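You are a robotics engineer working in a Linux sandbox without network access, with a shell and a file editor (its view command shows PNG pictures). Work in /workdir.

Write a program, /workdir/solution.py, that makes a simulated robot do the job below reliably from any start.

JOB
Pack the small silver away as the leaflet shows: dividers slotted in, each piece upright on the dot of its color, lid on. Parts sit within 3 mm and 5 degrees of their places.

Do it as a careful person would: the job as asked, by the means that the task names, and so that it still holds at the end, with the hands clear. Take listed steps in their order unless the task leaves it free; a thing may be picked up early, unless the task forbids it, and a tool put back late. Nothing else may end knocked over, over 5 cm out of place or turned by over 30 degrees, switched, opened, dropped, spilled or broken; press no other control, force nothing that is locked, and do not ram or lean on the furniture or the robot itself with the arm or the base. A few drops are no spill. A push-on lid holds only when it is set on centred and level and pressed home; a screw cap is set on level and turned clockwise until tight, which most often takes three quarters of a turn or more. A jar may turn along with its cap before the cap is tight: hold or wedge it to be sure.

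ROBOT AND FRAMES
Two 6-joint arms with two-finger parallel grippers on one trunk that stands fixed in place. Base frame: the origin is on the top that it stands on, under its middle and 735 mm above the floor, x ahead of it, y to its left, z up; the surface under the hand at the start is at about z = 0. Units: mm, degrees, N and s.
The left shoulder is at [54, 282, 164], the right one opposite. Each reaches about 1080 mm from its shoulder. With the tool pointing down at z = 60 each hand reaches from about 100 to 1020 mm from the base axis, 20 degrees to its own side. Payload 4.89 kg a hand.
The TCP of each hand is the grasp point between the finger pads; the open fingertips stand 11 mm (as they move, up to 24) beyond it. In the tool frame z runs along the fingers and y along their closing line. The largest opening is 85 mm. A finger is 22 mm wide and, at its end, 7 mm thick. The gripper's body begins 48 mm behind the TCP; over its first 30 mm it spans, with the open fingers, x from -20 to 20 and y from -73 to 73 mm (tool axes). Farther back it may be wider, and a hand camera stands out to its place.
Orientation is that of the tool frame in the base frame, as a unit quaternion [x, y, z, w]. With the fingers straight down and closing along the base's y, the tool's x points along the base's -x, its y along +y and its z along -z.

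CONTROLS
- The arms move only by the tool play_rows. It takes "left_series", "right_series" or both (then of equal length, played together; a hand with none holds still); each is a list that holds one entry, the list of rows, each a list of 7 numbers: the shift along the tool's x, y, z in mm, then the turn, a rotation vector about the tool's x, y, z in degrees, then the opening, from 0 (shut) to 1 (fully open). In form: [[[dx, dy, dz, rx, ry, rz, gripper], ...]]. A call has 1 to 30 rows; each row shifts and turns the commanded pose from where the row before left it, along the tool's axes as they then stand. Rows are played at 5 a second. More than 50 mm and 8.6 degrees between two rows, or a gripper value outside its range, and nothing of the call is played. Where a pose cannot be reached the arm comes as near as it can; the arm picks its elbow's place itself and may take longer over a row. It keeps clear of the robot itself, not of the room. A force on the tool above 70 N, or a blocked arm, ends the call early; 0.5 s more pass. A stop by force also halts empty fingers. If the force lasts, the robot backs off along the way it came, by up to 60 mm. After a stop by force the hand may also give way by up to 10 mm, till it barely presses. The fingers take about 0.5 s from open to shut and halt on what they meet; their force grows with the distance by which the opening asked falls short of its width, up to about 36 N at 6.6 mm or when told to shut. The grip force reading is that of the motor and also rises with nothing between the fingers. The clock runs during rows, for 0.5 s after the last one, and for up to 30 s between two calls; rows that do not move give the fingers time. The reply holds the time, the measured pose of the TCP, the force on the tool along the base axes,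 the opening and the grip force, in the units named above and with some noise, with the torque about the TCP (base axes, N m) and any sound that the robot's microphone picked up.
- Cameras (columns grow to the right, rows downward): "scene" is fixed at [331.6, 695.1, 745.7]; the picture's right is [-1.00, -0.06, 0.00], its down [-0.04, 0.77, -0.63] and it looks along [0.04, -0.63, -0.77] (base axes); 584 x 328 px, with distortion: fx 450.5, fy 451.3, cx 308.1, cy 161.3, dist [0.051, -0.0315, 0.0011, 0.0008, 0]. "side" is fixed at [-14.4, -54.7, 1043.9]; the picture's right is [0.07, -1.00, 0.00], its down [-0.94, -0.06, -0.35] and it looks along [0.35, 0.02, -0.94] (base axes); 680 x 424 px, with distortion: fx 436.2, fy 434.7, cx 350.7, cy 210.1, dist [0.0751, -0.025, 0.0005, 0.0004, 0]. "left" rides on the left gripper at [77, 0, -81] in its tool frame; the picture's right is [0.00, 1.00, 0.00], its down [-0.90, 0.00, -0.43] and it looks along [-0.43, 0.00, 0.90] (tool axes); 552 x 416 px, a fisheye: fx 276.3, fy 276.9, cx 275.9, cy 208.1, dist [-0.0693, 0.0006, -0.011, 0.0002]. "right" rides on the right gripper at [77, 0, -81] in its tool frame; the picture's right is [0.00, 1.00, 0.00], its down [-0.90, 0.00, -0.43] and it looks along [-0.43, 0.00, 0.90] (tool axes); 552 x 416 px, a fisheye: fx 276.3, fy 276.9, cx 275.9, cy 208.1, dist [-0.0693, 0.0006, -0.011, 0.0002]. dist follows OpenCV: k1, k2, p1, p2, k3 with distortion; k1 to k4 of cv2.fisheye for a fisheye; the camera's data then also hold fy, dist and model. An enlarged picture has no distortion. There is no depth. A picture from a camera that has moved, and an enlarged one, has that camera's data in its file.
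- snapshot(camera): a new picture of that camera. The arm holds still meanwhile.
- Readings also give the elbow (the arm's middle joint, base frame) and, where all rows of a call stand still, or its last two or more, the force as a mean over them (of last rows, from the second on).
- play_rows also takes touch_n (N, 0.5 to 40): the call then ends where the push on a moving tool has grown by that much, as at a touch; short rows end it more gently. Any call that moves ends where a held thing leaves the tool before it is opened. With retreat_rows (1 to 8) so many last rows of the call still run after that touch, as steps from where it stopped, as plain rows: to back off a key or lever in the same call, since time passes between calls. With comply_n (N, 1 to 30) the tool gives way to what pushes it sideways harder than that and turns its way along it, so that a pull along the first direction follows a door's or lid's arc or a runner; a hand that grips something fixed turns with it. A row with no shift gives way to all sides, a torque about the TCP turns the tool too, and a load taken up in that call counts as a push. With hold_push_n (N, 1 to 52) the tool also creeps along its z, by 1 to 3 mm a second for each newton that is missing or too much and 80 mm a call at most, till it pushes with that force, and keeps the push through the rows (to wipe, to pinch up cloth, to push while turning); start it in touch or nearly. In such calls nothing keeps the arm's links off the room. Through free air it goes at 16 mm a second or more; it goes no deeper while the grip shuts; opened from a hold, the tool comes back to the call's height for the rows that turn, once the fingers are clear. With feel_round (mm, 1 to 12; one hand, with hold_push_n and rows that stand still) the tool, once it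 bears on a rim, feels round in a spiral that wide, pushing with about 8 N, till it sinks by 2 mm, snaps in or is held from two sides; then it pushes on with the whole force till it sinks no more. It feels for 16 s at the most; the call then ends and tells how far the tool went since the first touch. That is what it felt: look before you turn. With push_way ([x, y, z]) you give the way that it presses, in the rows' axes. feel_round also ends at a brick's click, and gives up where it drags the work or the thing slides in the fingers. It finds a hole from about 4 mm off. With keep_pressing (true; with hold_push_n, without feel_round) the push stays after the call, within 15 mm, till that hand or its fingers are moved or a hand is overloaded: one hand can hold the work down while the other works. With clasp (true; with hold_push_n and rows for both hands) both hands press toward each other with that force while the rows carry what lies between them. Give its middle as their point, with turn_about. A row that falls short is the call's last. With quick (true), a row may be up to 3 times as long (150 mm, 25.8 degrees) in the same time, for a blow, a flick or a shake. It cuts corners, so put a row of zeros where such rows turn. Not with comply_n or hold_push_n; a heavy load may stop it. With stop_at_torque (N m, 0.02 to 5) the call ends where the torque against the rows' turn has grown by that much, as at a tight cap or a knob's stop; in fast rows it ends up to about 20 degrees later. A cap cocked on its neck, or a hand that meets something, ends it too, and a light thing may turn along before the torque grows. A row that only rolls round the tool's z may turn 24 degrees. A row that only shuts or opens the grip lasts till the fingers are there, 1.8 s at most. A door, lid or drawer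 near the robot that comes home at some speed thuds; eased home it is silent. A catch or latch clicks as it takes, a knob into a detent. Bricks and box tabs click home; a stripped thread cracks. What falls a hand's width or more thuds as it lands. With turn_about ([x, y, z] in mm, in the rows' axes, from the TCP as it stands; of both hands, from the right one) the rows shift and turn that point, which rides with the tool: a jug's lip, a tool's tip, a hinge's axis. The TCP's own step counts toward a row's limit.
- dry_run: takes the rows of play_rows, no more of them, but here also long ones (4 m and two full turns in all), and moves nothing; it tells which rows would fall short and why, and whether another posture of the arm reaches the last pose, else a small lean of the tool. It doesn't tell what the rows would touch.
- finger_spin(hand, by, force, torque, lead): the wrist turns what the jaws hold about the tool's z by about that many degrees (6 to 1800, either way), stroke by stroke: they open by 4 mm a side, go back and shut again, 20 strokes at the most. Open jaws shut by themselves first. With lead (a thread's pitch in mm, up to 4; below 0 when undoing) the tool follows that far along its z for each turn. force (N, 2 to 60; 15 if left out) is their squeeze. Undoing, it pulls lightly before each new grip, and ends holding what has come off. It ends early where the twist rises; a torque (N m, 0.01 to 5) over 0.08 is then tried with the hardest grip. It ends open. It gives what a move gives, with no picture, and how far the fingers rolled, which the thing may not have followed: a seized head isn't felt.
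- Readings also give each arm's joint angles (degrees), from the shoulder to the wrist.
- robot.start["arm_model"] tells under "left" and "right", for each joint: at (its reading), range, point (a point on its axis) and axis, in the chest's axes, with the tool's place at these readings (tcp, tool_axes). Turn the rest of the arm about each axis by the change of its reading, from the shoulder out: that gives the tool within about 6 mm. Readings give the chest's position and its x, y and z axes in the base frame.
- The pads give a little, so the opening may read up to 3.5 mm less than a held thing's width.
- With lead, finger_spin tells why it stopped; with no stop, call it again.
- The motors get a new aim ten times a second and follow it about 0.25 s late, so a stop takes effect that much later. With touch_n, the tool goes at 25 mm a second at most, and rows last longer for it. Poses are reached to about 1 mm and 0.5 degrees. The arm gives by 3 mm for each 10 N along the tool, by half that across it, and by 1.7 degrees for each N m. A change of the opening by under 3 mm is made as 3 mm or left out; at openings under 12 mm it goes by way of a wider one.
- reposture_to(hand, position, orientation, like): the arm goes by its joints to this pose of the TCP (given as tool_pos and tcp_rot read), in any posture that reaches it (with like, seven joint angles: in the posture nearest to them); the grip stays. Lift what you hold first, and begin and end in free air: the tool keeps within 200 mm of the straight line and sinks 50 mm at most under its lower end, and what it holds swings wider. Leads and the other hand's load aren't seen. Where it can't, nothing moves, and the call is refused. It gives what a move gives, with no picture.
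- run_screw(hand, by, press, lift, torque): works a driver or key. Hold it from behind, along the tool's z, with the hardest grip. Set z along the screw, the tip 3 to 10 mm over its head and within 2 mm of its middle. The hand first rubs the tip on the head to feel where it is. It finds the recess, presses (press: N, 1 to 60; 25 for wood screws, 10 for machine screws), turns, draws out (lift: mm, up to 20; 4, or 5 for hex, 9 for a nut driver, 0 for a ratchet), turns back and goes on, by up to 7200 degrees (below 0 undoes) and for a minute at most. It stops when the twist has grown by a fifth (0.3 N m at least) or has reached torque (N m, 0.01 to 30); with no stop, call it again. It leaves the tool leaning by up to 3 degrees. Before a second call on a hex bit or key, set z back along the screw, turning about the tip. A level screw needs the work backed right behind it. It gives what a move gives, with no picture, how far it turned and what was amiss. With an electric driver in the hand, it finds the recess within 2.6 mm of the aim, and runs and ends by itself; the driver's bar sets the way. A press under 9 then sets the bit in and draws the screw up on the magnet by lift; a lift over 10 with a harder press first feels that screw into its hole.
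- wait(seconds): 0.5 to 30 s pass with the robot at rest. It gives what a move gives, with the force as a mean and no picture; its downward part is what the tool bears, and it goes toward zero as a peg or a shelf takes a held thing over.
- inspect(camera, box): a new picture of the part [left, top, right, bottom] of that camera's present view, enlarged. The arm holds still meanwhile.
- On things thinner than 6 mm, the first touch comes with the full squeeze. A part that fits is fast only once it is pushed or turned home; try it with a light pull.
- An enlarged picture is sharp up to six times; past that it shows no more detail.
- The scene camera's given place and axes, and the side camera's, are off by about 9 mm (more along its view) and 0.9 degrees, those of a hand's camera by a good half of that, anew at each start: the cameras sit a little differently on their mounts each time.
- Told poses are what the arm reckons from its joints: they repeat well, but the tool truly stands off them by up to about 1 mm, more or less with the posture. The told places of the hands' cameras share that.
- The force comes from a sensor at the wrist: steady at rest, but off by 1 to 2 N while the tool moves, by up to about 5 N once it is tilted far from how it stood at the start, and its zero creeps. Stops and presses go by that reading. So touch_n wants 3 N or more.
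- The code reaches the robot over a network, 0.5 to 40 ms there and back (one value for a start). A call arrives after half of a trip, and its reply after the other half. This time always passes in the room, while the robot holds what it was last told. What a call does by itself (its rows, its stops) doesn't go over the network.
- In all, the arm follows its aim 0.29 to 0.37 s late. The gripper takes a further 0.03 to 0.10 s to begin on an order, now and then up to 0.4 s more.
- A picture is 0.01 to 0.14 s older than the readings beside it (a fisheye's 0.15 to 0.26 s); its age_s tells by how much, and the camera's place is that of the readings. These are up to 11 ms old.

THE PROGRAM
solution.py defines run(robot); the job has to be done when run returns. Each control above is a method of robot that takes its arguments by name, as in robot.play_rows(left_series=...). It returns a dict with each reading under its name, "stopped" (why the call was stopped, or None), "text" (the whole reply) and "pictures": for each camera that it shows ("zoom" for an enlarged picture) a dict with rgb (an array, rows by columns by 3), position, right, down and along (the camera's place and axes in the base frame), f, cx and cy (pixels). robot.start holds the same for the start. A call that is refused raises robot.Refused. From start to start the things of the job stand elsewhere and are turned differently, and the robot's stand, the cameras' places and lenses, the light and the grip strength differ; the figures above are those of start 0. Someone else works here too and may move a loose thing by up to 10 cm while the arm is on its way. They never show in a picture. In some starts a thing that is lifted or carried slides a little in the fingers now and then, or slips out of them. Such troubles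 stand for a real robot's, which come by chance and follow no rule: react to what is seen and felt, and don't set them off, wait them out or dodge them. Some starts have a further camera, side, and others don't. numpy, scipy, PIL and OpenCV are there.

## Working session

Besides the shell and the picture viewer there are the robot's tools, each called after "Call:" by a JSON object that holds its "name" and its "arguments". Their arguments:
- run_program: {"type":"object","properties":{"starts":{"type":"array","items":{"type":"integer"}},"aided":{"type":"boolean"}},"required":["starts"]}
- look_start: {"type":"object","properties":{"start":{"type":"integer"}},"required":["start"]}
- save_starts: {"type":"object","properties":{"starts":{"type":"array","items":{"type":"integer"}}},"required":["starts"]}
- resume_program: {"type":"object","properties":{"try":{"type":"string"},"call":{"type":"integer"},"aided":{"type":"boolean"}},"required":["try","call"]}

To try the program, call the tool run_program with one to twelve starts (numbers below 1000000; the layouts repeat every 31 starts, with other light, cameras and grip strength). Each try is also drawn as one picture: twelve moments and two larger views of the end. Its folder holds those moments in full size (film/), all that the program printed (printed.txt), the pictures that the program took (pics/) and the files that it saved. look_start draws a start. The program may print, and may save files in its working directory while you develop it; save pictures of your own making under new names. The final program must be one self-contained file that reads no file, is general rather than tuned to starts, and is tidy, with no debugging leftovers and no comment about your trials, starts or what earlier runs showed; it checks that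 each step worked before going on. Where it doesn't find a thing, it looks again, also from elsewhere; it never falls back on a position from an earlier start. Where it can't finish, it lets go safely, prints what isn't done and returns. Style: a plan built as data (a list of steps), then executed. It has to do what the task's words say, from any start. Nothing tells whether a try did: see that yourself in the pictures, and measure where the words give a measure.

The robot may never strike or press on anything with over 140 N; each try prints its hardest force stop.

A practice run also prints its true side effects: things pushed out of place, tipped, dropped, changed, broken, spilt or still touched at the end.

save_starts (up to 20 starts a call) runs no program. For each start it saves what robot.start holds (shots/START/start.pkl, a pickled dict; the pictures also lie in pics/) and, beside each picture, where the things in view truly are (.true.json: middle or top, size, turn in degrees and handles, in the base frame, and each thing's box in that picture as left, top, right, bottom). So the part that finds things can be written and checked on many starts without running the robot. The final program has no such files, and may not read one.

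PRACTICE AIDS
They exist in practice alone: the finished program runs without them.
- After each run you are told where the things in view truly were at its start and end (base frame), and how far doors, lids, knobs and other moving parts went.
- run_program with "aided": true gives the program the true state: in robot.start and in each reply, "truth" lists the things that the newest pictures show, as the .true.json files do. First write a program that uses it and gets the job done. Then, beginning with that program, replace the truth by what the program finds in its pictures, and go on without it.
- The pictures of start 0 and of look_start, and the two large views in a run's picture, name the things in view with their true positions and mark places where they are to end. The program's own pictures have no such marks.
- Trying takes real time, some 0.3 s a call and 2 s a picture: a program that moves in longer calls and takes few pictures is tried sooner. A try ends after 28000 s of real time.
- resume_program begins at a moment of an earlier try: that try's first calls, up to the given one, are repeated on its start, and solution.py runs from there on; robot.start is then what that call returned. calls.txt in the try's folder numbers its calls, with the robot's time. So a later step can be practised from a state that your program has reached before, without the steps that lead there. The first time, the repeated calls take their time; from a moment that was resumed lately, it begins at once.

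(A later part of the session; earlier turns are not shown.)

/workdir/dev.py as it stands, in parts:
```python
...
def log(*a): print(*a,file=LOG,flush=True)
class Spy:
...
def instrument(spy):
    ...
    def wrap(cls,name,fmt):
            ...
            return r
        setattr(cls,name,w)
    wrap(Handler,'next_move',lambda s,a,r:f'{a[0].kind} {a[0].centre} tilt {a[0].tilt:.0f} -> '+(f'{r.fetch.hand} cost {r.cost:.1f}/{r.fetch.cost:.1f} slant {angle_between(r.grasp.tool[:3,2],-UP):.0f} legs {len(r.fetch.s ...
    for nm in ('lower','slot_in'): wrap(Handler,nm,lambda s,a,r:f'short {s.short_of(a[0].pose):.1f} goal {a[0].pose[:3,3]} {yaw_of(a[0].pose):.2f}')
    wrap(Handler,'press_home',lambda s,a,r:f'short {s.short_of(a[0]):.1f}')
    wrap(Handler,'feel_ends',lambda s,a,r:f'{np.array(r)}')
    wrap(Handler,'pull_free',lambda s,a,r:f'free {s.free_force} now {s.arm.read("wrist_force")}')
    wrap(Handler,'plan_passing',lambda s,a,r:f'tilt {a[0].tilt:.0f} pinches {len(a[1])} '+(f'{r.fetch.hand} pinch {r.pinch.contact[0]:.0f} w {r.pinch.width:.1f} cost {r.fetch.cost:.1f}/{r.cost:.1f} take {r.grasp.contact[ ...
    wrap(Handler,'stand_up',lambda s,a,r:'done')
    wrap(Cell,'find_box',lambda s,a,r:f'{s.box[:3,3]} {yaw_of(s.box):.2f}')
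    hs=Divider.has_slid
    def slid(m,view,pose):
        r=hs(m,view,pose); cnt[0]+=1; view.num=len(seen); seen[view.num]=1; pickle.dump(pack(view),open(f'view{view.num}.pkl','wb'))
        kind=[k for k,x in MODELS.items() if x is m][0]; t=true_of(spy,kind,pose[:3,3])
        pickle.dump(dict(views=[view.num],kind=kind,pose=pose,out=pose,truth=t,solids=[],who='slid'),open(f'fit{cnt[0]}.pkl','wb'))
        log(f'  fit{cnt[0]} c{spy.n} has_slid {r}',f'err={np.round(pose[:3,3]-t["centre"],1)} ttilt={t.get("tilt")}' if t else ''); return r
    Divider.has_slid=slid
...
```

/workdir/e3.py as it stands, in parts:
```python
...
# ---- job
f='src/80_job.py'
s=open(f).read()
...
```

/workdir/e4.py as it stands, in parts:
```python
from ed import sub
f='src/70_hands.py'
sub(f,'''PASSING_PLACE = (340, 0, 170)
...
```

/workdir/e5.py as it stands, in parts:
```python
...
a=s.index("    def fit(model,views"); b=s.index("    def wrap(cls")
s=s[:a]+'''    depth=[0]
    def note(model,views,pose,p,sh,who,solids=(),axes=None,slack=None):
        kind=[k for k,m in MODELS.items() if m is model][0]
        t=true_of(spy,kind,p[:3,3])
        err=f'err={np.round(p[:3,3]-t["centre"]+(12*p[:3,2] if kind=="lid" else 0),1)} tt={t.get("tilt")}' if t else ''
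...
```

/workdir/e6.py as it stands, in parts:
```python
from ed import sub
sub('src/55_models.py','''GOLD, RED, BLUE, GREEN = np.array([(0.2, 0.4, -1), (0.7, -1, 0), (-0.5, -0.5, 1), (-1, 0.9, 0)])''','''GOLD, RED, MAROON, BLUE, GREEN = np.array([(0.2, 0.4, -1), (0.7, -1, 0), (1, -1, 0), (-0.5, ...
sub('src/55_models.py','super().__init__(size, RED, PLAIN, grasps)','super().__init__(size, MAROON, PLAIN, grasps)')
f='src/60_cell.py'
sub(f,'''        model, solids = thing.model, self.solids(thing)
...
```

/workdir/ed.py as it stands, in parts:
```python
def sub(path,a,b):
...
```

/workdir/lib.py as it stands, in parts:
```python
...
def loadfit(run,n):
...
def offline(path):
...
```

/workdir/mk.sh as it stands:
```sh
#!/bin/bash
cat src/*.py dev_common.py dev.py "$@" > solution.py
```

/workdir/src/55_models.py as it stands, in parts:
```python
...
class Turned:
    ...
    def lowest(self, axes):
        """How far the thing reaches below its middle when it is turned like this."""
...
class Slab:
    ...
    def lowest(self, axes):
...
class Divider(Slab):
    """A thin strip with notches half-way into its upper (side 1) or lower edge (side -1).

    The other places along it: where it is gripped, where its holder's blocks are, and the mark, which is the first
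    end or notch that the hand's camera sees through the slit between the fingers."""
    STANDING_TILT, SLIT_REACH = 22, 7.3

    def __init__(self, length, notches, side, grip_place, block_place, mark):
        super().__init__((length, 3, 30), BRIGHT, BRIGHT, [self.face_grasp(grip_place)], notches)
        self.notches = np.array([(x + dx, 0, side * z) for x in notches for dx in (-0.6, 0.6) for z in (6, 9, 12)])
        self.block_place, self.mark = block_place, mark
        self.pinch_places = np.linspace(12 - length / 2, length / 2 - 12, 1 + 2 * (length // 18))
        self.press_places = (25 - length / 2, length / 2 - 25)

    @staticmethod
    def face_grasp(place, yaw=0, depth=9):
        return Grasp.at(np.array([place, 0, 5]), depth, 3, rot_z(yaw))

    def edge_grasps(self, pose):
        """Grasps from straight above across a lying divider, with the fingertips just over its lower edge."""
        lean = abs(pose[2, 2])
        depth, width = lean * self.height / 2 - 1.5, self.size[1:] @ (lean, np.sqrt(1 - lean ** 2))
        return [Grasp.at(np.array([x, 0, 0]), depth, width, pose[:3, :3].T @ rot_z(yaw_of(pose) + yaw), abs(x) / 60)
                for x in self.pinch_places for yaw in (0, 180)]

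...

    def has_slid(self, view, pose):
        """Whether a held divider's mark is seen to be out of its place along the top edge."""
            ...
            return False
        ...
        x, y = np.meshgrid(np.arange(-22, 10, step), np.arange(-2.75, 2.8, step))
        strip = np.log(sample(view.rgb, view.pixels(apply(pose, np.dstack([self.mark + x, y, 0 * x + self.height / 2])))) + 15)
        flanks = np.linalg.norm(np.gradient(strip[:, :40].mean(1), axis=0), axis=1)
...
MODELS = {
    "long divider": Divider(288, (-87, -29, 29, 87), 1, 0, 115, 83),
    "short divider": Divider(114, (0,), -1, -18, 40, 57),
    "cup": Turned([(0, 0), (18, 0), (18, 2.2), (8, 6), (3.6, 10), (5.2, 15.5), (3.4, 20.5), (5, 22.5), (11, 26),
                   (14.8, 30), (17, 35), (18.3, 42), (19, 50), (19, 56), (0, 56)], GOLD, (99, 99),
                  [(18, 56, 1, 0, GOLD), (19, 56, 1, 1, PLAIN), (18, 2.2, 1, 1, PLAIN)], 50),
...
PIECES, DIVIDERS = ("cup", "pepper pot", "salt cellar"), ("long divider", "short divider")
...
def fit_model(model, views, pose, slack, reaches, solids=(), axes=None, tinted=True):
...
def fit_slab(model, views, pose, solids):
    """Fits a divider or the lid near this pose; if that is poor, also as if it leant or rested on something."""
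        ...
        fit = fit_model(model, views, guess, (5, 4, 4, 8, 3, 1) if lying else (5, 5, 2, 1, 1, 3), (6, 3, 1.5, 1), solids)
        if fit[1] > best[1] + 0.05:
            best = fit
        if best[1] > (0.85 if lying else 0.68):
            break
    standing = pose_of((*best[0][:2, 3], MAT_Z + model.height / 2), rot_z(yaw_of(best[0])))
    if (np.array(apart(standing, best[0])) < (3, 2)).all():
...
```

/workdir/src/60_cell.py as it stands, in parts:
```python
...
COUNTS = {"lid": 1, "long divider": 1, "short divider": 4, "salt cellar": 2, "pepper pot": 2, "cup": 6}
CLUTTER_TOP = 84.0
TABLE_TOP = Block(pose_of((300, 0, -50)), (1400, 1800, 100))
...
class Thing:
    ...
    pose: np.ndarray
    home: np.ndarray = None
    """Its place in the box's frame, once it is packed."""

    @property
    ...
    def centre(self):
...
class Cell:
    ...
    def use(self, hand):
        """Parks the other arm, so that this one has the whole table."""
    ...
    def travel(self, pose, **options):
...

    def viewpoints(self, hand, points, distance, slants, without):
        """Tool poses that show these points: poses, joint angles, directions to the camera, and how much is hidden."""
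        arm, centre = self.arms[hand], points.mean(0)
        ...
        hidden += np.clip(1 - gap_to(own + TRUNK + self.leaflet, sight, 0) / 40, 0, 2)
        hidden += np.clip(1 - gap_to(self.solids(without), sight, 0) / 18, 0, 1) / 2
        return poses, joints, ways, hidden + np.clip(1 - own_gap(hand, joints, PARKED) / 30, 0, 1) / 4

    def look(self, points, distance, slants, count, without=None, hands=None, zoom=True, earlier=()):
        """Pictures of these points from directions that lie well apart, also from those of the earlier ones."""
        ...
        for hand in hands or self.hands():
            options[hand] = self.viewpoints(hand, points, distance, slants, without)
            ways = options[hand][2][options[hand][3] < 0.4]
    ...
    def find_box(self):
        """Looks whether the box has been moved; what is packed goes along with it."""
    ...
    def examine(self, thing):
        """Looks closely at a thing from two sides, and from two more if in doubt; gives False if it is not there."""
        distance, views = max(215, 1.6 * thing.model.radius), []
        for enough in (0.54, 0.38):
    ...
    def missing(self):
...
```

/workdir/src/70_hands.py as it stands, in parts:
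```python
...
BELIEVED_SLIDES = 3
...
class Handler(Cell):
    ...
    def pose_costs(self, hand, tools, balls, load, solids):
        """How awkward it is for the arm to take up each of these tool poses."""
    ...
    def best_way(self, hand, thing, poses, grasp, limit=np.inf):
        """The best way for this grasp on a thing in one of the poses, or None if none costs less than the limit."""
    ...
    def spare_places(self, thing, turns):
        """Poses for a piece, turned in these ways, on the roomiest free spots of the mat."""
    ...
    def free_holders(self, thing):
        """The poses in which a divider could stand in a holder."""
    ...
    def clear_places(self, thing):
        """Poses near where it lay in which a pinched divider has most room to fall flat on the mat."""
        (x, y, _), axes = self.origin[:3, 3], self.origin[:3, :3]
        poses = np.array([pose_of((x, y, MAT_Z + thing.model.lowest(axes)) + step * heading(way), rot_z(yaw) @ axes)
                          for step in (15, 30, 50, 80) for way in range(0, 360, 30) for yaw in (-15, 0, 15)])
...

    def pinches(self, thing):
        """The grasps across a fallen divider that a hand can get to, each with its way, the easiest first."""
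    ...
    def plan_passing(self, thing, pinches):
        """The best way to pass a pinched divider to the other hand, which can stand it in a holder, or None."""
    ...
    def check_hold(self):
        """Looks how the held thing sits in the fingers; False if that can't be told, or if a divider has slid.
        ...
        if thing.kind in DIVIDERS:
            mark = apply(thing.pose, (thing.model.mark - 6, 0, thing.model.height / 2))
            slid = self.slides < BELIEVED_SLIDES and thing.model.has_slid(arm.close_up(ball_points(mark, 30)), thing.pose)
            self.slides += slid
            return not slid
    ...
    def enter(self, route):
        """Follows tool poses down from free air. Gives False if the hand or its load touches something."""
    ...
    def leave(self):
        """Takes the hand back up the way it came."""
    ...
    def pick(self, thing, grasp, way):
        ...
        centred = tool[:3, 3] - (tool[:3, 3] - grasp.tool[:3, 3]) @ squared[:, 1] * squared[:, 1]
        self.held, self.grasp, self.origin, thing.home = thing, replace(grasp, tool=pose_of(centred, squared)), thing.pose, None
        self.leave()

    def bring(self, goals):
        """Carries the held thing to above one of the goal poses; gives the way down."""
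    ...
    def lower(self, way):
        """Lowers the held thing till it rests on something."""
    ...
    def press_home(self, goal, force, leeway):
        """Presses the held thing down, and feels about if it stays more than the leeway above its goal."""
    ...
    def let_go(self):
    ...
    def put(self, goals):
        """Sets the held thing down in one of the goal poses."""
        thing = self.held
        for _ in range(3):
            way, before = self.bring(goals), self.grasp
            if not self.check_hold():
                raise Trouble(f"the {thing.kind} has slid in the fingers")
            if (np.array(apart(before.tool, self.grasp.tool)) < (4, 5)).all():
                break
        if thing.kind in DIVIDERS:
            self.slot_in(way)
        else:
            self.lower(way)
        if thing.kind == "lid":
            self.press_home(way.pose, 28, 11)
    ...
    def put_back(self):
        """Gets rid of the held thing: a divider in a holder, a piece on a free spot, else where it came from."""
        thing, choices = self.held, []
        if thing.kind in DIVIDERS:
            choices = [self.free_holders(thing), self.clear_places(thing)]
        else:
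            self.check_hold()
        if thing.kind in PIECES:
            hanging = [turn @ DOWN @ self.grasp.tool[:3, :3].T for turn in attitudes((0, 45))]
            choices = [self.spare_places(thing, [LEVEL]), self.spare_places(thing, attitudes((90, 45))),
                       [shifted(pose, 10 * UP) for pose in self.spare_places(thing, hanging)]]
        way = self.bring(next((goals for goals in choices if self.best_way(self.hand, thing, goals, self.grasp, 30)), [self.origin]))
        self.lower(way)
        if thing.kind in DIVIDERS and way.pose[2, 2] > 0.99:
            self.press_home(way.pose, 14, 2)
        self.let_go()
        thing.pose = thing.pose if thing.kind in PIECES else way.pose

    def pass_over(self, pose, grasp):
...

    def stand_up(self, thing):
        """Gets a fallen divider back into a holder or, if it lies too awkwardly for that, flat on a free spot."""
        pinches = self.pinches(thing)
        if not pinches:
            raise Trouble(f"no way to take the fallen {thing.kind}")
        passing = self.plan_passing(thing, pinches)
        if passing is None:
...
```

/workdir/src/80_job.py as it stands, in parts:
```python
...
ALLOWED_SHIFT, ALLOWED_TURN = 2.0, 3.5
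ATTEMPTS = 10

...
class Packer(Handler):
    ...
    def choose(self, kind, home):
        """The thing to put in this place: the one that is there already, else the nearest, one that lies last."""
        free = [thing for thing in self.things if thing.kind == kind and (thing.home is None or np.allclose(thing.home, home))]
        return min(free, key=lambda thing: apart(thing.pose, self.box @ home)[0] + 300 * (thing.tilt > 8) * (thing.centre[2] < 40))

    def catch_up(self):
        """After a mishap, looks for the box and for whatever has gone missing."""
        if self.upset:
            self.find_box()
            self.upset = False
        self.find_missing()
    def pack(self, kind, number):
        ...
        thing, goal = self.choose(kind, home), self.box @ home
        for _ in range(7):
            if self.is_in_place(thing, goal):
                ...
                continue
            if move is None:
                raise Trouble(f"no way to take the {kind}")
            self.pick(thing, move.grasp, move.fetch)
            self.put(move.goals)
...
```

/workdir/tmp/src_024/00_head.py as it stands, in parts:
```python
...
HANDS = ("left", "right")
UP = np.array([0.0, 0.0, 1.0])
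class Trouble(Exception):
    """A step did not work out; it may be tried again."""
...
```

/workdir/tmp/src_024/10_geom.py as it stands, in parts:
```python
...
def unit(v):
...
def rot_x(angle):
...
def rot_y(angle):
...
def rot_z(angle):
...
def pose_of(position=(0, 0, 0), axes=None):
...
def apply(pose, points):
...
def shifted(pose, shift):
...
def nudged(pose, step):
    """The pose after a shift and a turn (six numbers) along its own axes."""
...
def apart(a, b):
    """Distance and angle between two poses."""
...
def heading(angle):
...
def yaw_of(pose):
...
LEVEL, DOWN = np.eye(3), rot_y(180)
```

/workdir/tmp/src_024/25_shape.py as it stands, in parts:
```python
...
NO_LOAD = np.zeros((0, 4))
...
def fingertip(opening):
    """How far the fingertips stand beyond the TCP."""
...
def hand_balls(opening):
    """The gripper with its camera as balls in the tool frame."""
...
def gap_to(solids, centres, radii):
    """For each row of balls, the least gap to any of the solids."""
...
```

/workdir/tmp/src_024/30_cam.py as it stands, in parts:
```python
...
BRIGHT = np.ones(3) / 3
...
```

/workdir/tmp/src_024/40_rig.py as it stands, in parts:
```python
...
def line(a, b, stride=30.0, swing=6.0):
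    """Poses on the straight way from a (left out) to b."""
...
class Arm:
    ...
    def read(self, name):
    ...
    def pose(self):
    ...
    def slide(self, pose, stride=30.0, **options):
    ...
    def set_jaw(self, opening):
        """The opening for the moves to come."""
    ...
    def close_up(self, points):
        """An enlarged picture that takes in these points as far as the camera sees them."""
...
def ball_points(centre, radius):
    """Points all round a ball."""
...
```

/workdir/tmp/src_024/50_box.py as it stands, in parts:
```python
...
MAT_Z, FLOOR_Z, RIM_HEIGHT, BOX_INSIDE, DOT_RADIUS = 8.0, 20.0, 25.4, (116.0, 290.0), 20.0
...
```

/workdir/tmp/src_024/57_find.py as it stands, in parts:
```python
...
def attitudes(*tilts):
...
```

```bash
cd /workdir && cp -r src tmp/src_025 && cat > e1.py <<'EOF'
from ed import sub
# models
sub('src/55_models.py','''    The other places along it: where it is gripped, where its holder's blocks are, and the mark, which is the first
    end or notch that the hand's camera sees through the slit between the fingers."""
    STANDING_TILT, SLIT_REACH = 22, 7.3

    def __init__(self, length, notches, side, grip_place, block_place, mark):
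        super().__init__((length, 3, 30), BRIGHT, BRIGHT, [self.face_grasp(grip_place)], notches)
        self.notches = np.array([(x + dx, 0, side * z) for x in notches for dx in (-0.6, 0.6) for z in (6, 9, 12)])
        self.block_place, self.mark = block_place, mark
''','''    The other places along it: where it may be gripped, where its holder's blocks are, and how far from the grip the
    mark is, which is the first end or notch that the hand's camera sees through the slit between the fingers."""
    STANDING_TILT, SLIT_REACH = 22, 7.3

    def __init__(self, length, notches, side, grip_places, block_place, to_mark):
        grasps = [replace(self.face_grasp(place), risk=4.0 * rank) for rank, place in enumerate(grip_places)]
        super().__init__((length, 3, 30), BRIGHT, BRIGHT, grasps, notches)
        self.notches = np.array([(x + dx, 0, side * z) for x in notches for dx in (-0.6, 0.6) for z in (6, 9, 12)])
        self.block_place, self.to_mark = block_place, to_mark
''')
sub('src/55_models.py','rot_z(yaw_of(pose) + yaw), abs(x) / 60)','rot_z(yaw_of(pose) + yaw), (x / 45) ** 2)')
sub('src/55_models.py','def has_slid(self, view, pose):','def has_slid(self, view, pose, mark):')
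sub('src/55_models.py','np.dstack([self.mark + x, y,','np.dstack([mark + x, y,')
sub('src/55_models.py','Divider(288, (-87, -29, 29, 87), 1, 0, 115, 83)','Divider(288, (-87, -29, 29, 87), 1, (0, -58), 115, 83)')
sub('src/55_models.py','Divider(114, (0,), -1, -18, 40, 57)','Divider(114, (0,), -1, (-18,), 40, 75)')
sub('src/55_models.py','''        if fit[1] > best[1] + 0.05:
            best = fit
        if best[1] > (0.85 if lying else 0.68):
            break
''','''        if fit[1] > best[1] + 0.05 and fit[0][2, 3] - model.lowest(fit[0][:3, :3]) > -3:
            best = fit
        if best[1] > (0.85 if lying else 0.68):
            break
    for guess in [nudged(best[0], (shift, 0, 0, 0, 0, 0)) for shift in (-10, 10, -20, 20)]:
        fit = fit_model(model, views, guess, (5, 0, 0, 0, 0, 0), (6, 3, 1.5, 1), solids)
        if fit[1] > best[1] + 0.07:
            best = fit
''')
sub('src/70_hands.py','''            mark = apply(thing.pose, (thing.model.mark - 6, 0, thing.model.height / 2))
            slid = self.slides < BELIEVED_SLIDES and thing.model.has_slid(arm.close_up(ball_points(mark, 30)), thing.pose)
''','''            mark = self.grasp.contact[0] + thing.model.to_mark
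            around = ball_points(apply(thing.pose, (mark - 6, 0, thing.model.height / 2)), 30)
            slid = self.slides < BELIEVED_SLIDES and thing.model.has_slid(arm.close_up(around), thing.pose, mark)
''')
# cell
sub('src/60_cell.py','CLUTTER_TOP = 84.0','CLUTTER_TOP = 94.0')
sub('src/60_cell.py','''    def viewpoints(self, hand, points, distance, slants, without):
        """Tool poses that show these points: poses, joint angles, directions to the camera, and how much is hidden."""''',
'''    def viewpoints(self, hand, points, distance, slants, subject):
        """Tool poses that show these points: poses, joint angles, directions to the camera, and how much is hidden.

        If the points belong to a divider, its faces count as hidden in views along its length."""''')
sub('src/60_cell.py','''        hidden += np.clip(1 - gap_to(self.solids(without), sight, 0) / 18, 0, 1) / 2
''','''        hidden += np.clip(1 - gap_to(self.solids(subject), sight, 0) / 18, 0, 1) / 2
        if subject is not None and subject.kind in DIVIDERS:
            hidden += np.maximum(0.42 - np.abs(ways @ unit(np.cross(UP, subject.pose[:3, 0]))), 0) * 1.6
''')
sub('src/60_cell.py','def look(self, points, distance, slants, count, without=None,','def look(self, points, distance, slants, count, subject=None,')
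sub('src/60_cell.py','self.viewpoints(hand, points, distance, slants, without)','self.viewpoints(hand, points, distance, slants, subject)')
sub('src/60_cell.py','max(215, 1.6 * thing.model.radius), []','max(235 - thing.centre[2] / 2, 1.6 * thing.model.radius), []')
# job
sub('src/80_job.py','ATTEMPTS = 10','ATTEMPTS, MOVES_AN_ATTEMPT = 14, 9')
sub('src/80_job.py','for _ in range(7):','for _ in range(MOVES_AN_ATTEMPT):')
sub('src/80_job.py','''        """After a mishap, looks for the box and for whatever has gone missing."""
        if self.upset:
            self.find_box()
''','''        """After a mishap, looks for the box and the lid, and for whatever has gone missing."""
        if self.upset:
            self.things = [thing for thing in self.things if thing.kind != "lid" or self.examine(thing)]
            self.find_box()
''')
# hands
sub('src/70_hands.py','MAT_Z + thing.model.lowest(axes)) + step * heading(way)','MAT_Z + 4 + thing.model.lowest(axes)) + step * heading(way)')
sub('src/70_hands.py','''    def pinches(self, thing):''','''    def resting_places(self, thing):
        """Lists of poses in which the held thing may be left for now, the best first."""
        hanging = [turn @ DOWN @ self.grasp.tool[:3, :3].T for turn in attitudes((0, 45))]
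        as_held = [shifted(pose, 10 * UP) for pose in self.spare_places(thing, hanging)]
        back = [[shifted(self.origin, rise * UP)] for rise in (0, 5, 12, 25)]
        if thing.kind in PIECES:
            return [self.spare_places(thing, [LEVEL]), self.spare_places(thing, attitudes((90, 45))), as_held, *back]
        if thing.kind in DIVIDERS:
            return [self.free_holders(thing), self.clear_places(thing), *back, as_held]
        return back

    def plan_shove(self, thing):
        """How shut fingertips push a leaning divider off its support: the hand and three tool poses, or None."""
        model, solids, best = thing.model, self.solids(thing), (40, None)
        rising = model.height * thing.pose[:3, 2] * np.sign(thing.pose[2, 2])
        push = unit(np.cross(UP, thing.pose[:3, 0]))
        push *= -np.sign(push @ rising)
        stroke = 12 - (rising @ push if rising[2] > 0.6 * model.height else 0)
        for hand, place, yaw in itertools.product(HANDS, model.pinch_places, range(0, 360, 90)):
            x, y, z = apply(thing.pose, (place, 0, 0)) + rising / 2 - (11 if yaw % 180 else 7) * push
            touch = pose_of((x, y, max(z - 7, MAT_Z + 3) + fingertip(0)), rot_z(yaw_of(thing.pose) + yaw) @ DOWN)
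            start, end = shifted(touch, -5 * push), shifted(touch, stroke * push)
            top = shifted(start, (CLUTTER_TOP + 35 - start[2, 3]) * UP)
            path = np.array(line(top, start, 7) + line(start, end, 4))
            cost = self.pose_costs(hand, path, hand_balls(0), NO_LOAD, solids).max() + abs(place) / 8 + (hand != self.hand)
            if cost < best[0]:
                best = (cost, (hand, top, start, end))
        return best[1]

    def pinches(self, thing):''')
sub('src/70_hands.py','''        thing, choices = self.held, []
        if thing.kind in DIVIDERS:
            choices = [self.free_holders(thing), self.clear_places(thing)]
        else:
            self.check_hold()
        if thing.kind in PIECES:
            hanging = [turn @ DOWN @ self.grasp.tool[:3, :3].T for turn in attitudes((0, 45))]
            choices = [self.spare_places(thing, [LEVEL]), self.spare_places(thing, attitudes((90, 45))),
                       [shifted(pose, 10 * UP) for pose in self.spare_places(thing, hanging)]]
        way = self.bring(next((goals for goals in choices if self.best_way(self.hand, thing, goals, self.grasp, 30)), [self.origin]))
        self.lower(way)
        if thing.kind in DIVIDERS and way.pose[2, 2] > 0.99:
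            self.press_home(way.pose, 14, 2)
        self.let_go()
        thing.pose = thing.pose if thing.kind in PIECES else way.pose
''','''        thing = self.held
        if thing.kind not in DIVIDERS:
            self.check_hold()
        choices = itertools.product((30, np.inf), self.resting_places(thing))
        way = self.bring(next((goals for limit, goals in choices if self.best_way(self.hand, thing, goals, self.grasp, limit)), []))
        self.lower(way)
        in_holder = thing.kind in DIVIDERS and way.pose[2, 2] > 0.99
        if in_holder:
            self.press_home(way.pose, 14, 2)
        self.let_go()
        thing.pose = way.pose if in_holder else thing.pose
''')
sub('src/70_hands.py','''    def stand_up(self, thing):
        """Gets a fallen divider back into a holder or, if it lies too awkwardly for that, flat on a free spot."""
        pinches = self.pinches(thing)
''','''    def shove(self, thing, hand, top, start, end):
        """Pushes a leaning divider till it falls flat."""
        arm = self.use(hand)
        arm.set_jaw(0)
        self.travel(top)
        if not self.enter([top, start]):
            raise Trouble(f"something is in the way to the {thing.kind}")
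        arm.slide(end, stride=1.5, touch_n=6)
        stroke = arm.aim[:3, 3] - start[:3, 3]
        x, y, _ = thing.centre + stroke - 3 * unit(stroke)
        thing.pose = pose_of((x, y, MAT_Z + thing.model.size[1] / 2), rot_z(yaw_of(thing.pose)) @ rot_x(90))
        self.leave()

    def stand_up(self, thing):
        """Takes a fallen divider a step nearer to standing in a holder.

        One that leans would swivel in a pinch, so it is pushed flat. One that lies flat is pinched and passed to the
        other hand, which stands it up; where the hands can't meet like that, it is first laid on a free spot."""
        shove = self.plan_shove(thing) if 15 < abs(thing.tilt - 90) < 72 else None
        if shove:
            self.shove(thing, *shove)
            return
        pinches = self.pinches(thing)
''')
s=open('dev.py').read()
s=s.replace("def slid(m,view,pose):\n        r=hs(m,view,pose);","def slid(m,view,pose,mark):\n        r=hs(m,view,pose,mark);")
s=s.replace("    wrap(Handler,'stand_up',","    wrap(Handler,'plan_shove',lambda s,a,r:f'tilt {a[0].tilt:.0f} at {a[0].centre} '+(f'{r[0]} {r[2][:3,3]} -> {r[3][:3,3]} yaw {yaw_of(r[2]):.0f}' if r else 'NO SHOVE'))\n    wrap(Handler,'stand_up',")
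open('dev.py','w').write(s)
EOF
python3 e1.py && cat > t27.py <<'EOF'
from lib import *
import time
def show(c,t):
    t0=time.time(); r=c.plan_shove(t)
    print(f'{t.kind} tilt {t.tilt:.0f} at {t.centre}',f'{r[0]} {r[2][:3,3]} -> {r[3][:3,3]} yaw {yaw_of(r[2]):.0f}' if r else 'NO SHOVE',round(time.time()-t0,1),end=' | ')
    if not r: print(); return
    stroke=r[3][:3,3]-r[2][:3,3]; x,y,_=t.centre+stroke-3*unit(stroke); old=t.pose
    t.pose=pose_of((x,y,9.5),rot_z(yaw_of(t.pose))@rot_x(90 if t.pose[1,2]*t.pose[0,0]<0 else -90))
    P=c.pinches(t); r=P and c.plan_passing(t,P)
    print(t.centre,len(P),f'{r.fetch.hand} pinch {r.pinch.contact[0]:.0f} cost {r.fetch.cost:.1f}/{r.cost:.1f} take {r.grasp.contact[0]:.0f}' if r else 'NO PLAN'); t.pose=old
c=offline('runs/024_start115/state157.pkl'); print([(h.kind,h.centre) for h in c.holders])
def leaning(h,side,lean,flip):
    ax=rot_x(side*(90-lean)); L=np.radians(lean)
    low=8+12/np.tan(L)+1.5/np.sin(L)
    y=h.centre[1]+side*(low-15*np.cos(L)); 
    return pose_of((h.centre[0],y,8+h.model.lowest(ax)),ax@rot_y(180*flip))
for h in c.holders:
    t=min(c.things,key=lambda t:np.linalg.norm(t.centre-h.centre))
    for side in (-1,1):
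        for lean in (30,50): t.pose=leaning(h,side,lean,side>0); show(c,t)
    c.things.remove(t)
EOF
python3 t27.py
```

```text
[('long divider', array([315.42, 256.66,  23.  ])), ('short divider', array([391.19, 377.43,  23.  ])), ('short divider', array([240.01, 316.48,  23.  ])), ('short divider', array([240.13, 377.83,  23.  ])), ('short divider', array([390.57, 317.51,  23.  ]))]
long divider tilt 60 at [315.42 237.87  16.8 ] right [315.42 262.86  41.61] -> [315.42 245.86  41.61] yaw 180 3.0 | [315.42 223.87   9.5 ] 3 right pinch 0 cost 7.2/9.0 take -82
long divider tilt 40 at [315.42 246.28  20.45] right [315.42 271.92  49.26] -> [315.42 235.63  49.26] yaw -90 3.2 | [315.42 212.99   9.5 ] 4 right pinch 0 cost 7.2/9.0 take -82
long divider tilt 120 at [315.42 275.45  16.8 ] right [315.42 250.46  41.61] -> [315.42 267.46  41.61] yaw -0 2.9 | [315.42 289.45   9.5 ] 3 right pinch 0 cost 2.1/3.8 take 82
long divider tilt 140 at [315.42 267.05  20.45] right [315.42 245.4   49.26] -> [315.42 281.69  49.26] yaw -0 2.7 | [315.42 300.33   9.5 ] 35 right pinch 0 cost 1.0/2.8 take 82
short divider tilt 60 at [391.19 358.64  16.8 ] right [391.19 383.63  41.61] -> [391.19 366.63  41.61] yaw 180 1.0 | [391.19 344.64   9.5 ] 0 NO PLAN
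short divider tilt 40 at [391.19 367.04  20.45] right [391.19 388.69  49.26] -> [391.19 352.4   49.26] yaw 180 1.1 | [391.19 333.76   9.5 ] 15 right pinch -15 cost 5.1/13.0 take 45
short divider tilt 120 at [391.19 396.22  16.8 ] right [391.19 371.23  41.61] -> [391.19 388.23  41.61] yaw -0 1.1 | [391.19 410.22   9.5 ] 18 right pinch 15 cost 3.2/11.0 take -45
short divider tilt 140 at [391.19 387.82  20.45] right [391.19 366.17  49.26] -> [391.19 402.46  49.26] yaw -0 1.2 | [391.19 421.1    9.5 ] 34 left pinch -15 cost 1.5/9.4 take 45
short divider tilt 60 at [240.01 297.69  16.8 ] right [240.01 322.68  41.61] -> [240.01 305.68  41.61] yaw 180 1.0 | [240.01 283.69   9.5 ] 12 right pinch 15 cost 3.2/11.1 take -45
short divider tilt 40 at [240.01 306.1   20.45] right [240.01 327.74  49.26] -> [240.01 291.45  49.26] yaw 180 1.0 | [240.01 272.81   9.5 ] 25 right pinch 15 cost 1.1/9.0 take -45
short divider tilt 120 at [240.01 335.28  16.8 ] right [240.01 310.29  41.61] -> [240.01 327.29  41.61] yaw -0 0.8 | [240.01 349.28   9.5 ] 0 NO PLAN
short divider tilt 140 at [240.01 326.87  20.45] right [240.01 305.23  49.26] -> [240.01 341.51  49.26] yaw -0 1.1 | [240.01 360.15   9.5 ] 9 right pinch -15 cost 7.1/15.0 take 45
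short divider tilt 60 at [240.13 359.03  16.8 ] right [240.13 384.02  41.61] -> [240.13 367.02  41.61] yaw -0 1.0 | [240.13 345.03   9.5 ] 10 right pinch 15 cost 3.4/11.2 take -45
short divider tilt 40 at [240.13 367.44  20.45] right [240.13 389.08  49.26] -> [240.13 352.8   49.26] yaw -0 1.1 | [240.13 334.16   9.5 ] 10 right pinch 15 cost 3.4/11.2 take -45
short divider tilt 120 at [240.13 396.62  16.8 ] right [240.13 371.63  41.61] -> [240.13 388.63  41.61] yaw -0 1.0 | [240.13 410.62   9.5 ] 7 right pinch -15 cost 4.4/12.2 take 45
short divider tilt 140 at [240.13 388.21  20.45] right [240.13 366.57  49.26] -> [240.13 402.85  49.26] yaw -0 1.1 | [240.13 421.5    9.5 ] 19 right pinch -15 cost 2.6/10.4 take 45
short divider tilt 60 at [390.57 298.72  16.8 ] right [390.57 323.71  41.61] -> [390.57 306.71  41.61] yaw 180 0.9 | [390.57 284.72   9.5 ] 15 right pinch -15 cost 3.2/11.0 take 45
short divider tilt 40 at [390.57 307.12  20.45] right [390.57 328.77  49.26] -> [390.57 292.48  49.26] yaw 180 1.0 | [390.57 273.84   9.5 ] 27 right pinch -15 cost 1.1/8.8 take 45
short divider tilt 120 at [390.57 336.3   16.8 ] right [390.57 311.31  41.61] -> [390.57 328.31  41.61] yaw -0 0.9 | [390.57 350.3    9.5 ] 15 right pinch -15 cost 3.2/11.0 take 45
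short divider tilt 140 at [390.57 327.9   20.45] right [390.57 306.25  49.26] -> [390.57 342.54  49.26] yaw -0 1.0 | [390.57 361.18   9.5 ] 16 right pinch -15 cost 2.6/10.5 take 45
```

```bash
cd /workdir && cat > e2.py <<'EOF'
from ed import sub
sub('src/60_cell.py','''    home: np.ndarray = None
    """Its place in the box's frame, once it is packed."""
''','''    home: np.ndarray = None  # its place in the box's frame, once it is packed
    snags: int = 0  # how often no way was found to take it
''')
sub('src/80_job.py','''        """The thing to put in this place: the one that is there already, else the nearest, one that lies last."""
        free = [thing for thing in self.things if thing.kind == kind and (thing.home is None or np.allclose(thing.home, home))]
        return min(free, key=lambda thing: apart(thing.pose, self.box @ home)[0] + 300 * (thing.tilt > 8) * (thing.centre[2] < 40))
''','''        """The thing to put in this place: the one that is there already, else the nearest; awkward ones come last."""
        def trouble(thing):
            lying = thing.tilt > 8 and thing.centre[2] < 40
            return apart(thing.pose, self.box @ home)[0] + 300 * lying + 500 * thing.snags * (thing.home is None)

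        return min((thing for thing in self.things if thing.kind == kind and (thing.home is None or np.allclose(thing.home, home))),
                   key=trouble)
''')
sub('src/80_job.py','''            if move is None:
                raise''','''            if move is None:
                thing.snags += 1
                raise''')
sub('src/70_hands.py','''        if not pinches:
            raise''','''        if not pinches:
            thing.snags += 1
            raise''')
sub('src/70_hands.py','''        self.held, self.grasp, self.origin, thing.home = thing, replace(grasp, tool=pose_of(centred, squared)), thing.pose, None
''','''        self.held, self.grasp, self.origin = thing, replace(grasp, tool=pose_of(centred, squared)), thing.pose
        thing.home, thing.snags = None, 0
''')
EOF
python3 e2.py && cat > t28.py <<'EOF'
from lib import *
import re,sys
from multiprocessing import Pool
jobs=[]
for d in sorted(glob.glob('runs/02[345]_*')):
    for l in open(d+'/log.txt'):
        m=re.match(r'\s+fit(\d+) c\d+ slab',l)
        if m: jobs.append((d[5:],int(m.group(1))))
def f(j):
    D=loadfit(*j); m=MODELS[D['kind']]
    p,sh=fit_slab(m,D['views'],D['pose'],D['solids'])
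    out=[]
    if apart(p,D['out'])[0]>1.5: out.append(f"{j} {D['kind']} old {D['out'][:3,3]} {D['share']:.2f} new {p[:3,3]} {sh:.2f} true {D['truth'] and D['truth']['centre']}")
    ok=None
    if D['share']>0.6 and j[1]%3==0:
        q,s2=fit_slab(m,D['views'],nudged(D['out'],(13,0,0,0,0,0)),D['solids']); ok=(D['kind'],apart(q,D['out'])[0]<1.5)
    return out,ok
import collections
with Pool(4) as P: R=P.map(f,jobs)
print(len(jobs)); [print(o) for r,_ in R for o in r]; print(collections.Counter(k for _,k in R))
EOF
nproc; OMP_NUM_THREADS=1 OPENBLAS_NUM_THREADS=1 timeout 550 python3 t28.py
```

```text
2
272
('024_start112', 6) short divider old [393.15 318.41  14.96] 0.94 new [398.21 319.55  15.23] 0.92 true [390.0, 317.0, 23.0]
('025_start122', 26) long divider old [320.68 229.24  28.18] 0.36 new [319.03 228.28  29.84] 0.36 true [289.0, 237.0, 10.0]
('025_start122', 70) short divider old [394.34 324.11   6.15] 0.75 new [395.42 328.4   23.  ] 0.45 true [396.0, 327.0, 23.0]
('025_start123', 24) long divider old [323.82 144.91  23.03] 0.65 new [316.55 144.87  23.03] 0.78 true [317.0, 145.0, 23.0]
Counter({None: 185, ('short divider', np.True_): 59, ('long divider', np.True_): 13, ('lid', np.True_): 9, ('long divider', np.False_): 3, ('short divider', np.False_): 3})
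```

```bash
cd /workdir && ./mk.sh drop.py && python3 -c "import ast;ast.parse(open('solution.py').read())"
```

```text
(no output)
```

Call:
{"name": "run_program", "arguments": {"starts": [121,122,123,124], "aided": true}}

```text
start 121: the program ran to its end; ended at 1554 s after 1029 calls; force stops 0; side effects: none; picture: runs/026_start121/film.png
truly, at the start (base frame, mm): long divider middle [315.0, 157.0, 23.0], turned 0.0 degrees; short divider middle [240.0, 217.0, 23.0], turned 0.0 degrees; short divider middle [240.0, 277.0, 23.0], turned 0.0 degrees; short divider middle [390.0, 217.0, 23.0], turned 0.0 degrees; short divider middle [390.0, 277.0, 23.0], turned 0.0 degrees; salt cellar middle [58.0, -111.0, 24.0], turned -162.0 degrees; cordial cup middle [207.0, -262.0, 36.0], turned 60.0 degrees; cordial cup middle [306.0, -409.0, 36.0], turned 14.0 degrees; cordial cup middle [351.0, -258.0, 36.0], turned -90.0 degrees; pepper pot middle [35.0, -272.0, 28.0], turned -116.0 degrees; pepper pot middle [385.0, -406.0, 36.0], turned -91.0 degrees; cordial cup middle [336.0, -336.0, 36.0], turned -24.0 degrees; cordial cup middle [237.0, -419.0, 36.0], turned -54.0 degrees; cordial cup middle [293.0, -266.0, 36.0], turned -62.0 degrees; salt cellar middle [420.0, -264.0, 32.0], turned 115.0 degrees; storage box lid middle [403.0, -53.0, 52.0], turned -90.0 degrees
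truly, at the end (base frame, mm): long divider middle [236.0, -53.0, 35.0], turned -90.0 degrees; short divider middle [236.0, -24.0, 35.0], turned 0.0 degrees; short divider middle [236.0, -82.0, 35.0], turned 0.0 degrees; short divider middle [236.0, -140.0, 35.0], turned 0.0 degrees; short divider middle [236.0, 34.0, 35.0], turned 0.0 degrees; salt cellar middle [58.0, -111.0, 24.0], turned -162.0 degrees; cordial cup middle [207.0, -262.0, 36.0], turned 60.0 degrees; cordial cup middle [306.0, -409.0, 36.0], turned 14.0 degrees; cordial cup middle [351.0, -258.0, 36.0], turned -90.0 degrees; pepper pot middle [35.0, -272.0, 28.0], turned -116.0 degrees; pepper pot middle [385.0, -406.0, 36.0], turned -91.0 degrees; cordial cup middle [336.0, -336.0, 36.0], turned -24.0 degrees; cordial cup middle [237.0, -419.0, 36.0], turned -54.0 degrees; cordial cup middle [293.0, -266.0, 36.0], turned -62.0 degrees; salt cellar middle [420.0, -264.0, 32.0], turned 115.0 degrees; storage box lid middle [403.0, -53.0, 52.0], turned -90.0 degrees
pack long divider 1 of 1: INJECTED drop from 80
pack short divider 1 of 4: INJECTED drop from 73
pack short divider 2 of 4: INJECTED drop from 64
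pack short divider 3 of 4: INJECTED drop from 56
pack short divider 4 of 4: INJECTED drop from 62
The box is packed and its lid is on.

start 122: the program ran to its end; ended at 1911 s after 1237 calls; force stops 0; side effects: none; picture: runs/026_start122/film.png
truly, at the start (base frame, mm): long divider middle [315.0, 207.0, 23.0], turned 0.0 degrees; short divider middle [240.0, 267.0, 23.0], turned 0.0 degrees; short divider middle [240.0, 327.0, 23.0], turned 0.0 degrees; short divider middle [390.0, 267.0, 23.0], turned 0.0 degrees; short divider middle [390.0, 327.0, 23.0], turned 0.0 degrees; salt cellar middle [11.0, -225.0, 24.0], turned -7.0 degrees; cordial cup middle [225.0, -340.0, 36.0], turned -164.0 degrees; cordial cup middle [405.0, -320.0, 36.0], turned 41.0 degrees; cordial cup middle [361.0, -218.0, 36.0], turned -68.0 degrees; pepper pot middle [36.0, -128.0, 28.0], turned -161.0 degrees; pepper pot middle [523.0, -412.0, 17.0], turned 64.0 degrees; cordial cup middle [283.0, -205.0, 36.0], turned -95.0 degrees; cordial cup middle [260.0, -456.0, 18.0], turned 1.0 degrees; cordial cup middle [301.0, -281.0, 36.0], turned 23.0 degrees; salt cellar middle [429.0, -208.0, 32.0], turned -90.0 degrees; storage box lid middle [403.0, -3.0, 52.0], turned -90.0 degrees
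truly, at the end (base frame, mm): long divider middle [235.0, -2.0, 35.0], turned -90.0 degrees; short divider middle [236.0, 26.0, 35.0], turned 0.0 degrees; short divider middle [235.0, 85.0, 35.0], turned 180.0 degrees; short divider middle [236.0, -90.0, 35.0], turned 0.0 degrees; short divider middle [236.0, -32.0, 35.0], turned 0.0 degrees; salt cellar middle [11.0, -225.0, 24.0], turned -7.0 degrees; cordial cup middle [225.0, -340.0, 36.0], turned -164.0 degrees; cordial cup middle [405.0, -320.0, 36.0], turned 41.0 degrees; cordial cup middle [361.0, -218.0, 36.0], turned -68.0 degrees; pepper pot middle [36.0, -128.0, 28.0], turned -161.0 degrees; pepper pot middle [523.0, -412.0, 17.0], turned 64.0 degrees; cordial cup middle [283.0, -205.0, 36.0], turned -95.0 degrees; cordial cup middle [260.0, -456.0, 18.0], turned 1.0 degrees; cordial cup middle [301.0, -281.0, 36.0], turned 23.0 degrees; salt cellar middle [429.0, -208.0, 32.0], turned -90.0 degrees; storage box lid middle [403.0, -3.0, 52.0], turned -90.0 degrees
pack long divider 1 of 1: INJECTED drop from 46
pack short divider 1 of 4: INJECTED drop from 48
pack short divider 2 of 4: INJECTED drop from 77
pack short divider 3 of 4: INJECTED drop from 71
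pack short divider 4 of 4: INJECTED drop from 54
pack short divider 4 of 4: the fingers missed the short divider
The box is packed and its lid is on.

start 123: the program crashed; ended at 1884 s after 1249 calls; force stops 0; side effects: none; picture: runs/026_start123/film.png
truly, at the start (base frame, mm): long divider middle [315.0, 157.0, 23.0], turned 0.0 degrees; short divider middle [240.0, 217.0, 23.0], turned 0.0 degrees; short divider middle [240.0, 277.0, 23.0], turned 0.0 degrees; short divider middle [390.0, 217.0, 23.0], turned 0.0 degrees; short divider middle [390.0, 277.0, 23.0], turned 0.0 degrees; salt cellar middle [190.0, -321.0, 32.0], turned 151.0 degrees; cordial cup middle [296.0, -340.0, 36.0], turned 44.0 degrees; cordial cup middle [435.0, -391.0, 36.0], turned -80.0 degrees; cordial cup middle [351.0, -258.0, 36.0], turned -90.0 degrees; pepper pot middle [191.0, -253.0, 36.0], turned -81.0 degrees; pepper pot middle [330.0, -432.0, 36.0], turned -105.0 degrees; cordial cup middle [191.0, -388.0, 36.0], turned -152.0 degrees; cordial cup middle [261.0, -491.0, 19.0], turned -179.0 degrees; cordial cup middle [99.0, -123.0, 28.0], turned 149.0 degrees; salt cellar middle [411.0, -249.0, 32.0], turned 145.0 degrees; storage box lid middle [403.0, -53.0, 52.0], turned -90.0 degrees
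truly, at the end (base frame, mm): long divider middle [235.0, -53.0, 35.0], turned -90.0 degrees; short divider middle [299.0, 37.0, 52.0], turned 15.0 degrees; short divider middle [236.0, -24.0, 35.0], turned -180.0 degrees; short divider middle [236.0, -140.0, 35.0], turned 0.0 degrees; short divider middle [236.0, -82.0, 35.0], turned 0.0 degrees; salt cellar middle [190.0, -321.0, 32.0], turned 151.0 degrees; cordial cup middle [296.0, -340.0, 36.0], turned 44.0 degrees; cordial cup middle [435.0, -391.0, 36.0], turned -80.0 degrees; cordial cup middle [351.0, -258.0, 36.0], turned -90.0 degrees; pepper pot middle [191.0, -253.0, 36.0], turned -81.0 degrees; pepper pot middle [330.0, -432.0, 36.0], turned -105.0 degrees; cordial cup middle [191.0, -388.0, 36.0], turned -152.0 degrees; cordial cup middle [261.0, -491.0, 19.0], turned -179.0 degrees; cordial cup middle [274.0, -272.0, 36.0], turned 99.0 degrees; salt cellar middle [411.0, -249.0, 32.0], turned 145.0 degrees; storage box lid middle [403.0, -53.0, 52.0], turned -90.0 degrees
ost recent call last):
  File "<frozen runpy>", line 203, in _run_module_as_main
  File "<frozen runpy>", line 88, in _run_code
  File "solution.py", line 2521, in run
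    final_run(spy)
    ~~~~~~~~~^^^^^
  File "solution.py", line 2396, in run
    if not packer.carry_out(step):
           ~~~~~~~~~~~~~~~~^^^^^^
  File "solution.py", line 2506, in carry
    log('==',step.name,f'c{spy.n} {time.time()-t0:.0f}s'); return co(self,step)
                                                                  ~~^^^^^^^^^^^
  File "solution.py", line 2541, in _carry
    def _carry(self,step): _step[0]=step.name; return _co(self,step)
                                                      ~~~^^^^^^^^^^^
  File "solution.py", line 2369, in carry_out
    step.action(self, *step.details)
    ~~~~~~~~~~~^^^^^^^^^^^^^^^^^^^^^
  File "solution.py", line 2320, in pack
    if self.is_in_place(thing, goal):
       ~~~~~~~~~~~~~~~~^^^^^^^^^^^^^
  File "solution.py", line 2293, in is_in_place
    if not self.examine(thing):
           ~~~~~~~~~~~~^^^^^^^
  File "solution.py", line 1638, in examine
    if self.measure(thing, views, enough):
       ~~~~~~~~~~~~^^^^^^^^^^^^^^^^^^^^^^
  File "solution.py", line 1616, in measure
    pose, share = fit_slab(model, views, thing.pose, solids)
                  ~~~~~~~~^^^^^^^^^^^^^^^^^^^^^^^^^^^^^^^^^^
  File "solution.py", line 2464, in slab
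    depth[0]+=1; p,sh=fs(model,views,pose,solids); depth[0]-=1; note(model,views,pose,p,sh,'slab',solids); return p,sh
                      ~~^^^^^^^^^^^^^^^^^^^^^^^^^
  File "solution.py", line 1078, in fit_slab
    fit = fit_model(model, views, guess, (5, 4, 4, 8, 3, 1) if lying else (5, 5, 2, 1, 1, 3), (6, 3, 1.5, 1), solids)
  File "solution.py", line 2458, in fit
    p,sh=fm(model,views,pose,slack,reaches,solids,axes,tinted)
         ~~^^^^^^^^^^^^^^^^^^^^^^^^^^^^^^^^^^^^^^^^^^^^^^^^^^^
  File "solution.py", line 1068, in fit_model
    return fit_pose(views, pose, edges_for, slack, reaches, axes)
  File "solution.py", line 537, in fit_pose
    sightings = [seek_edges(view, now, edges_for(view, now), reach) for view in views]
                 ~~~~~~~~~~^^^^^^^^^^^^^^^^^^^^^^^^^^^^^^^^^^^^^^^^
  File "solution.py", line 508, in seek_edges
    span = int(np.ceil(reach * np.median(scale))) + 4
           ~~~^^^^^^^^^^^^^^^^^^^^^^^^^^^^^^^^^^^
ValueError: cannot convert float NaN to integer

start 124: the program ran to its end; ended at 1887 s after 1136 calls; force stops 0; side effects: none; picture: runs/026_start124/film.png
truly, at the start (base frame, mm): long divider middle [315.0, 257.0, 23.0], turned 0.0 degrees; short divider middle [240.0, 317.0, 23.0], turned 0.0 degrees; short divider middle [240.0, 377.0, 23.0], turned 0.0 degrees; short divider middle [390.0, 317.0, 23.0], turned 0.0 degrees; short divider middle [390.0, 377.0, 23.0], turned 0.0 degrees; cordial cup middle [124.0, -98.0, 19.0], turned 73.0 degrees; cordial cup middle [384.0, -266.0, 36.0], turned -84.0 degrees; cordial cup middle [351.0, -158.0, 36.0], turned -90.0 degrees; pepper pot middle [272.0, -229.0, 36.0], turned -135.0 degrees; pepper pot middle [456.0, -307.0, 36.0], turned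 31.0 degrees; cordial cup middle [195.0, -233.0, 36.0], turned -90.0 degrees; cordial cup middle [222.0, -349.0, 36.0], turned -117.0 degrees; cordial cup middle [275.0, -157.0, 36.0], turned -24.0 degrees; salt cellar middle [412.0, -168.0, 32.0], turned 82.0 degrees; storage box lid middle [403.0, 47.0, 52.0], turned -90.0 degrees; silver box leaflet middle [596.0, 34.0, 133.0], turned -91.0 degrees
truly, at the end (base frame, mm): long divider middle [236.0, 48.0, 35.0], turned -90.0 degrees; short divider middle [235.0, 76.0, 35.0], turned -180.0 degrees; short divider middle [235.0, 18.0, 35.0], turned 0.0 degrees; short divider middle [236.0, -40.0, 35.0], turned 0.0 degrees; short divider middle [236.0, 134.0, 35.0], turned 0.0 degrees; salt cellar middle [17.0, -204.0, 24.0], turned 162.0 degrees; cordial cup middle [124.0, -98.0, 19.0], turned 73.0 degrees; cordial cup middle [384.0, -266.0, 36.0], turned -84.0 degrees; cordial cup middle [351.0, -158.0, 36.0], turned -90.0 degrees; pepper pot middle [272.0, -229.0, 36.0], turned -135.0 degrees; pepper pot middle [456.0, -307.0, 36.0], turned 31.0 degrees; cordial cup middle [195.0, -233.0, 36.0], turned -90.0 degrees; cordial cup middle [222.0, -349.0, 36.0], turned -117.0 degrees; cordial cup middle [275.0, -157.0, 36.0], turned -24.0 degrees; salt cellar middle [412.0, -168.0, 32.0], turned 82.0 degrees; storage box lid middle [403.0, 47.0, 52.0], turned -90.0 degrees
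truly, parts that move: slat twenty-eight of the second blind turns from -45 (shut) to 35 (open) degrees: 0 at the start, 0 to 0 on the way, 0 at the end
pack long divider 1 of 1: INJECTED drop from 39
pack short divider 1 of 4: INJECTED drop from 50
pack short divider 2 of 4: INJECTED drop from 50
pack short divider 3 of 4: INJECTED drop from 80
pack short divider 4 of 4: INJECTED drop from 52
The box is packed and its lid is on.
```

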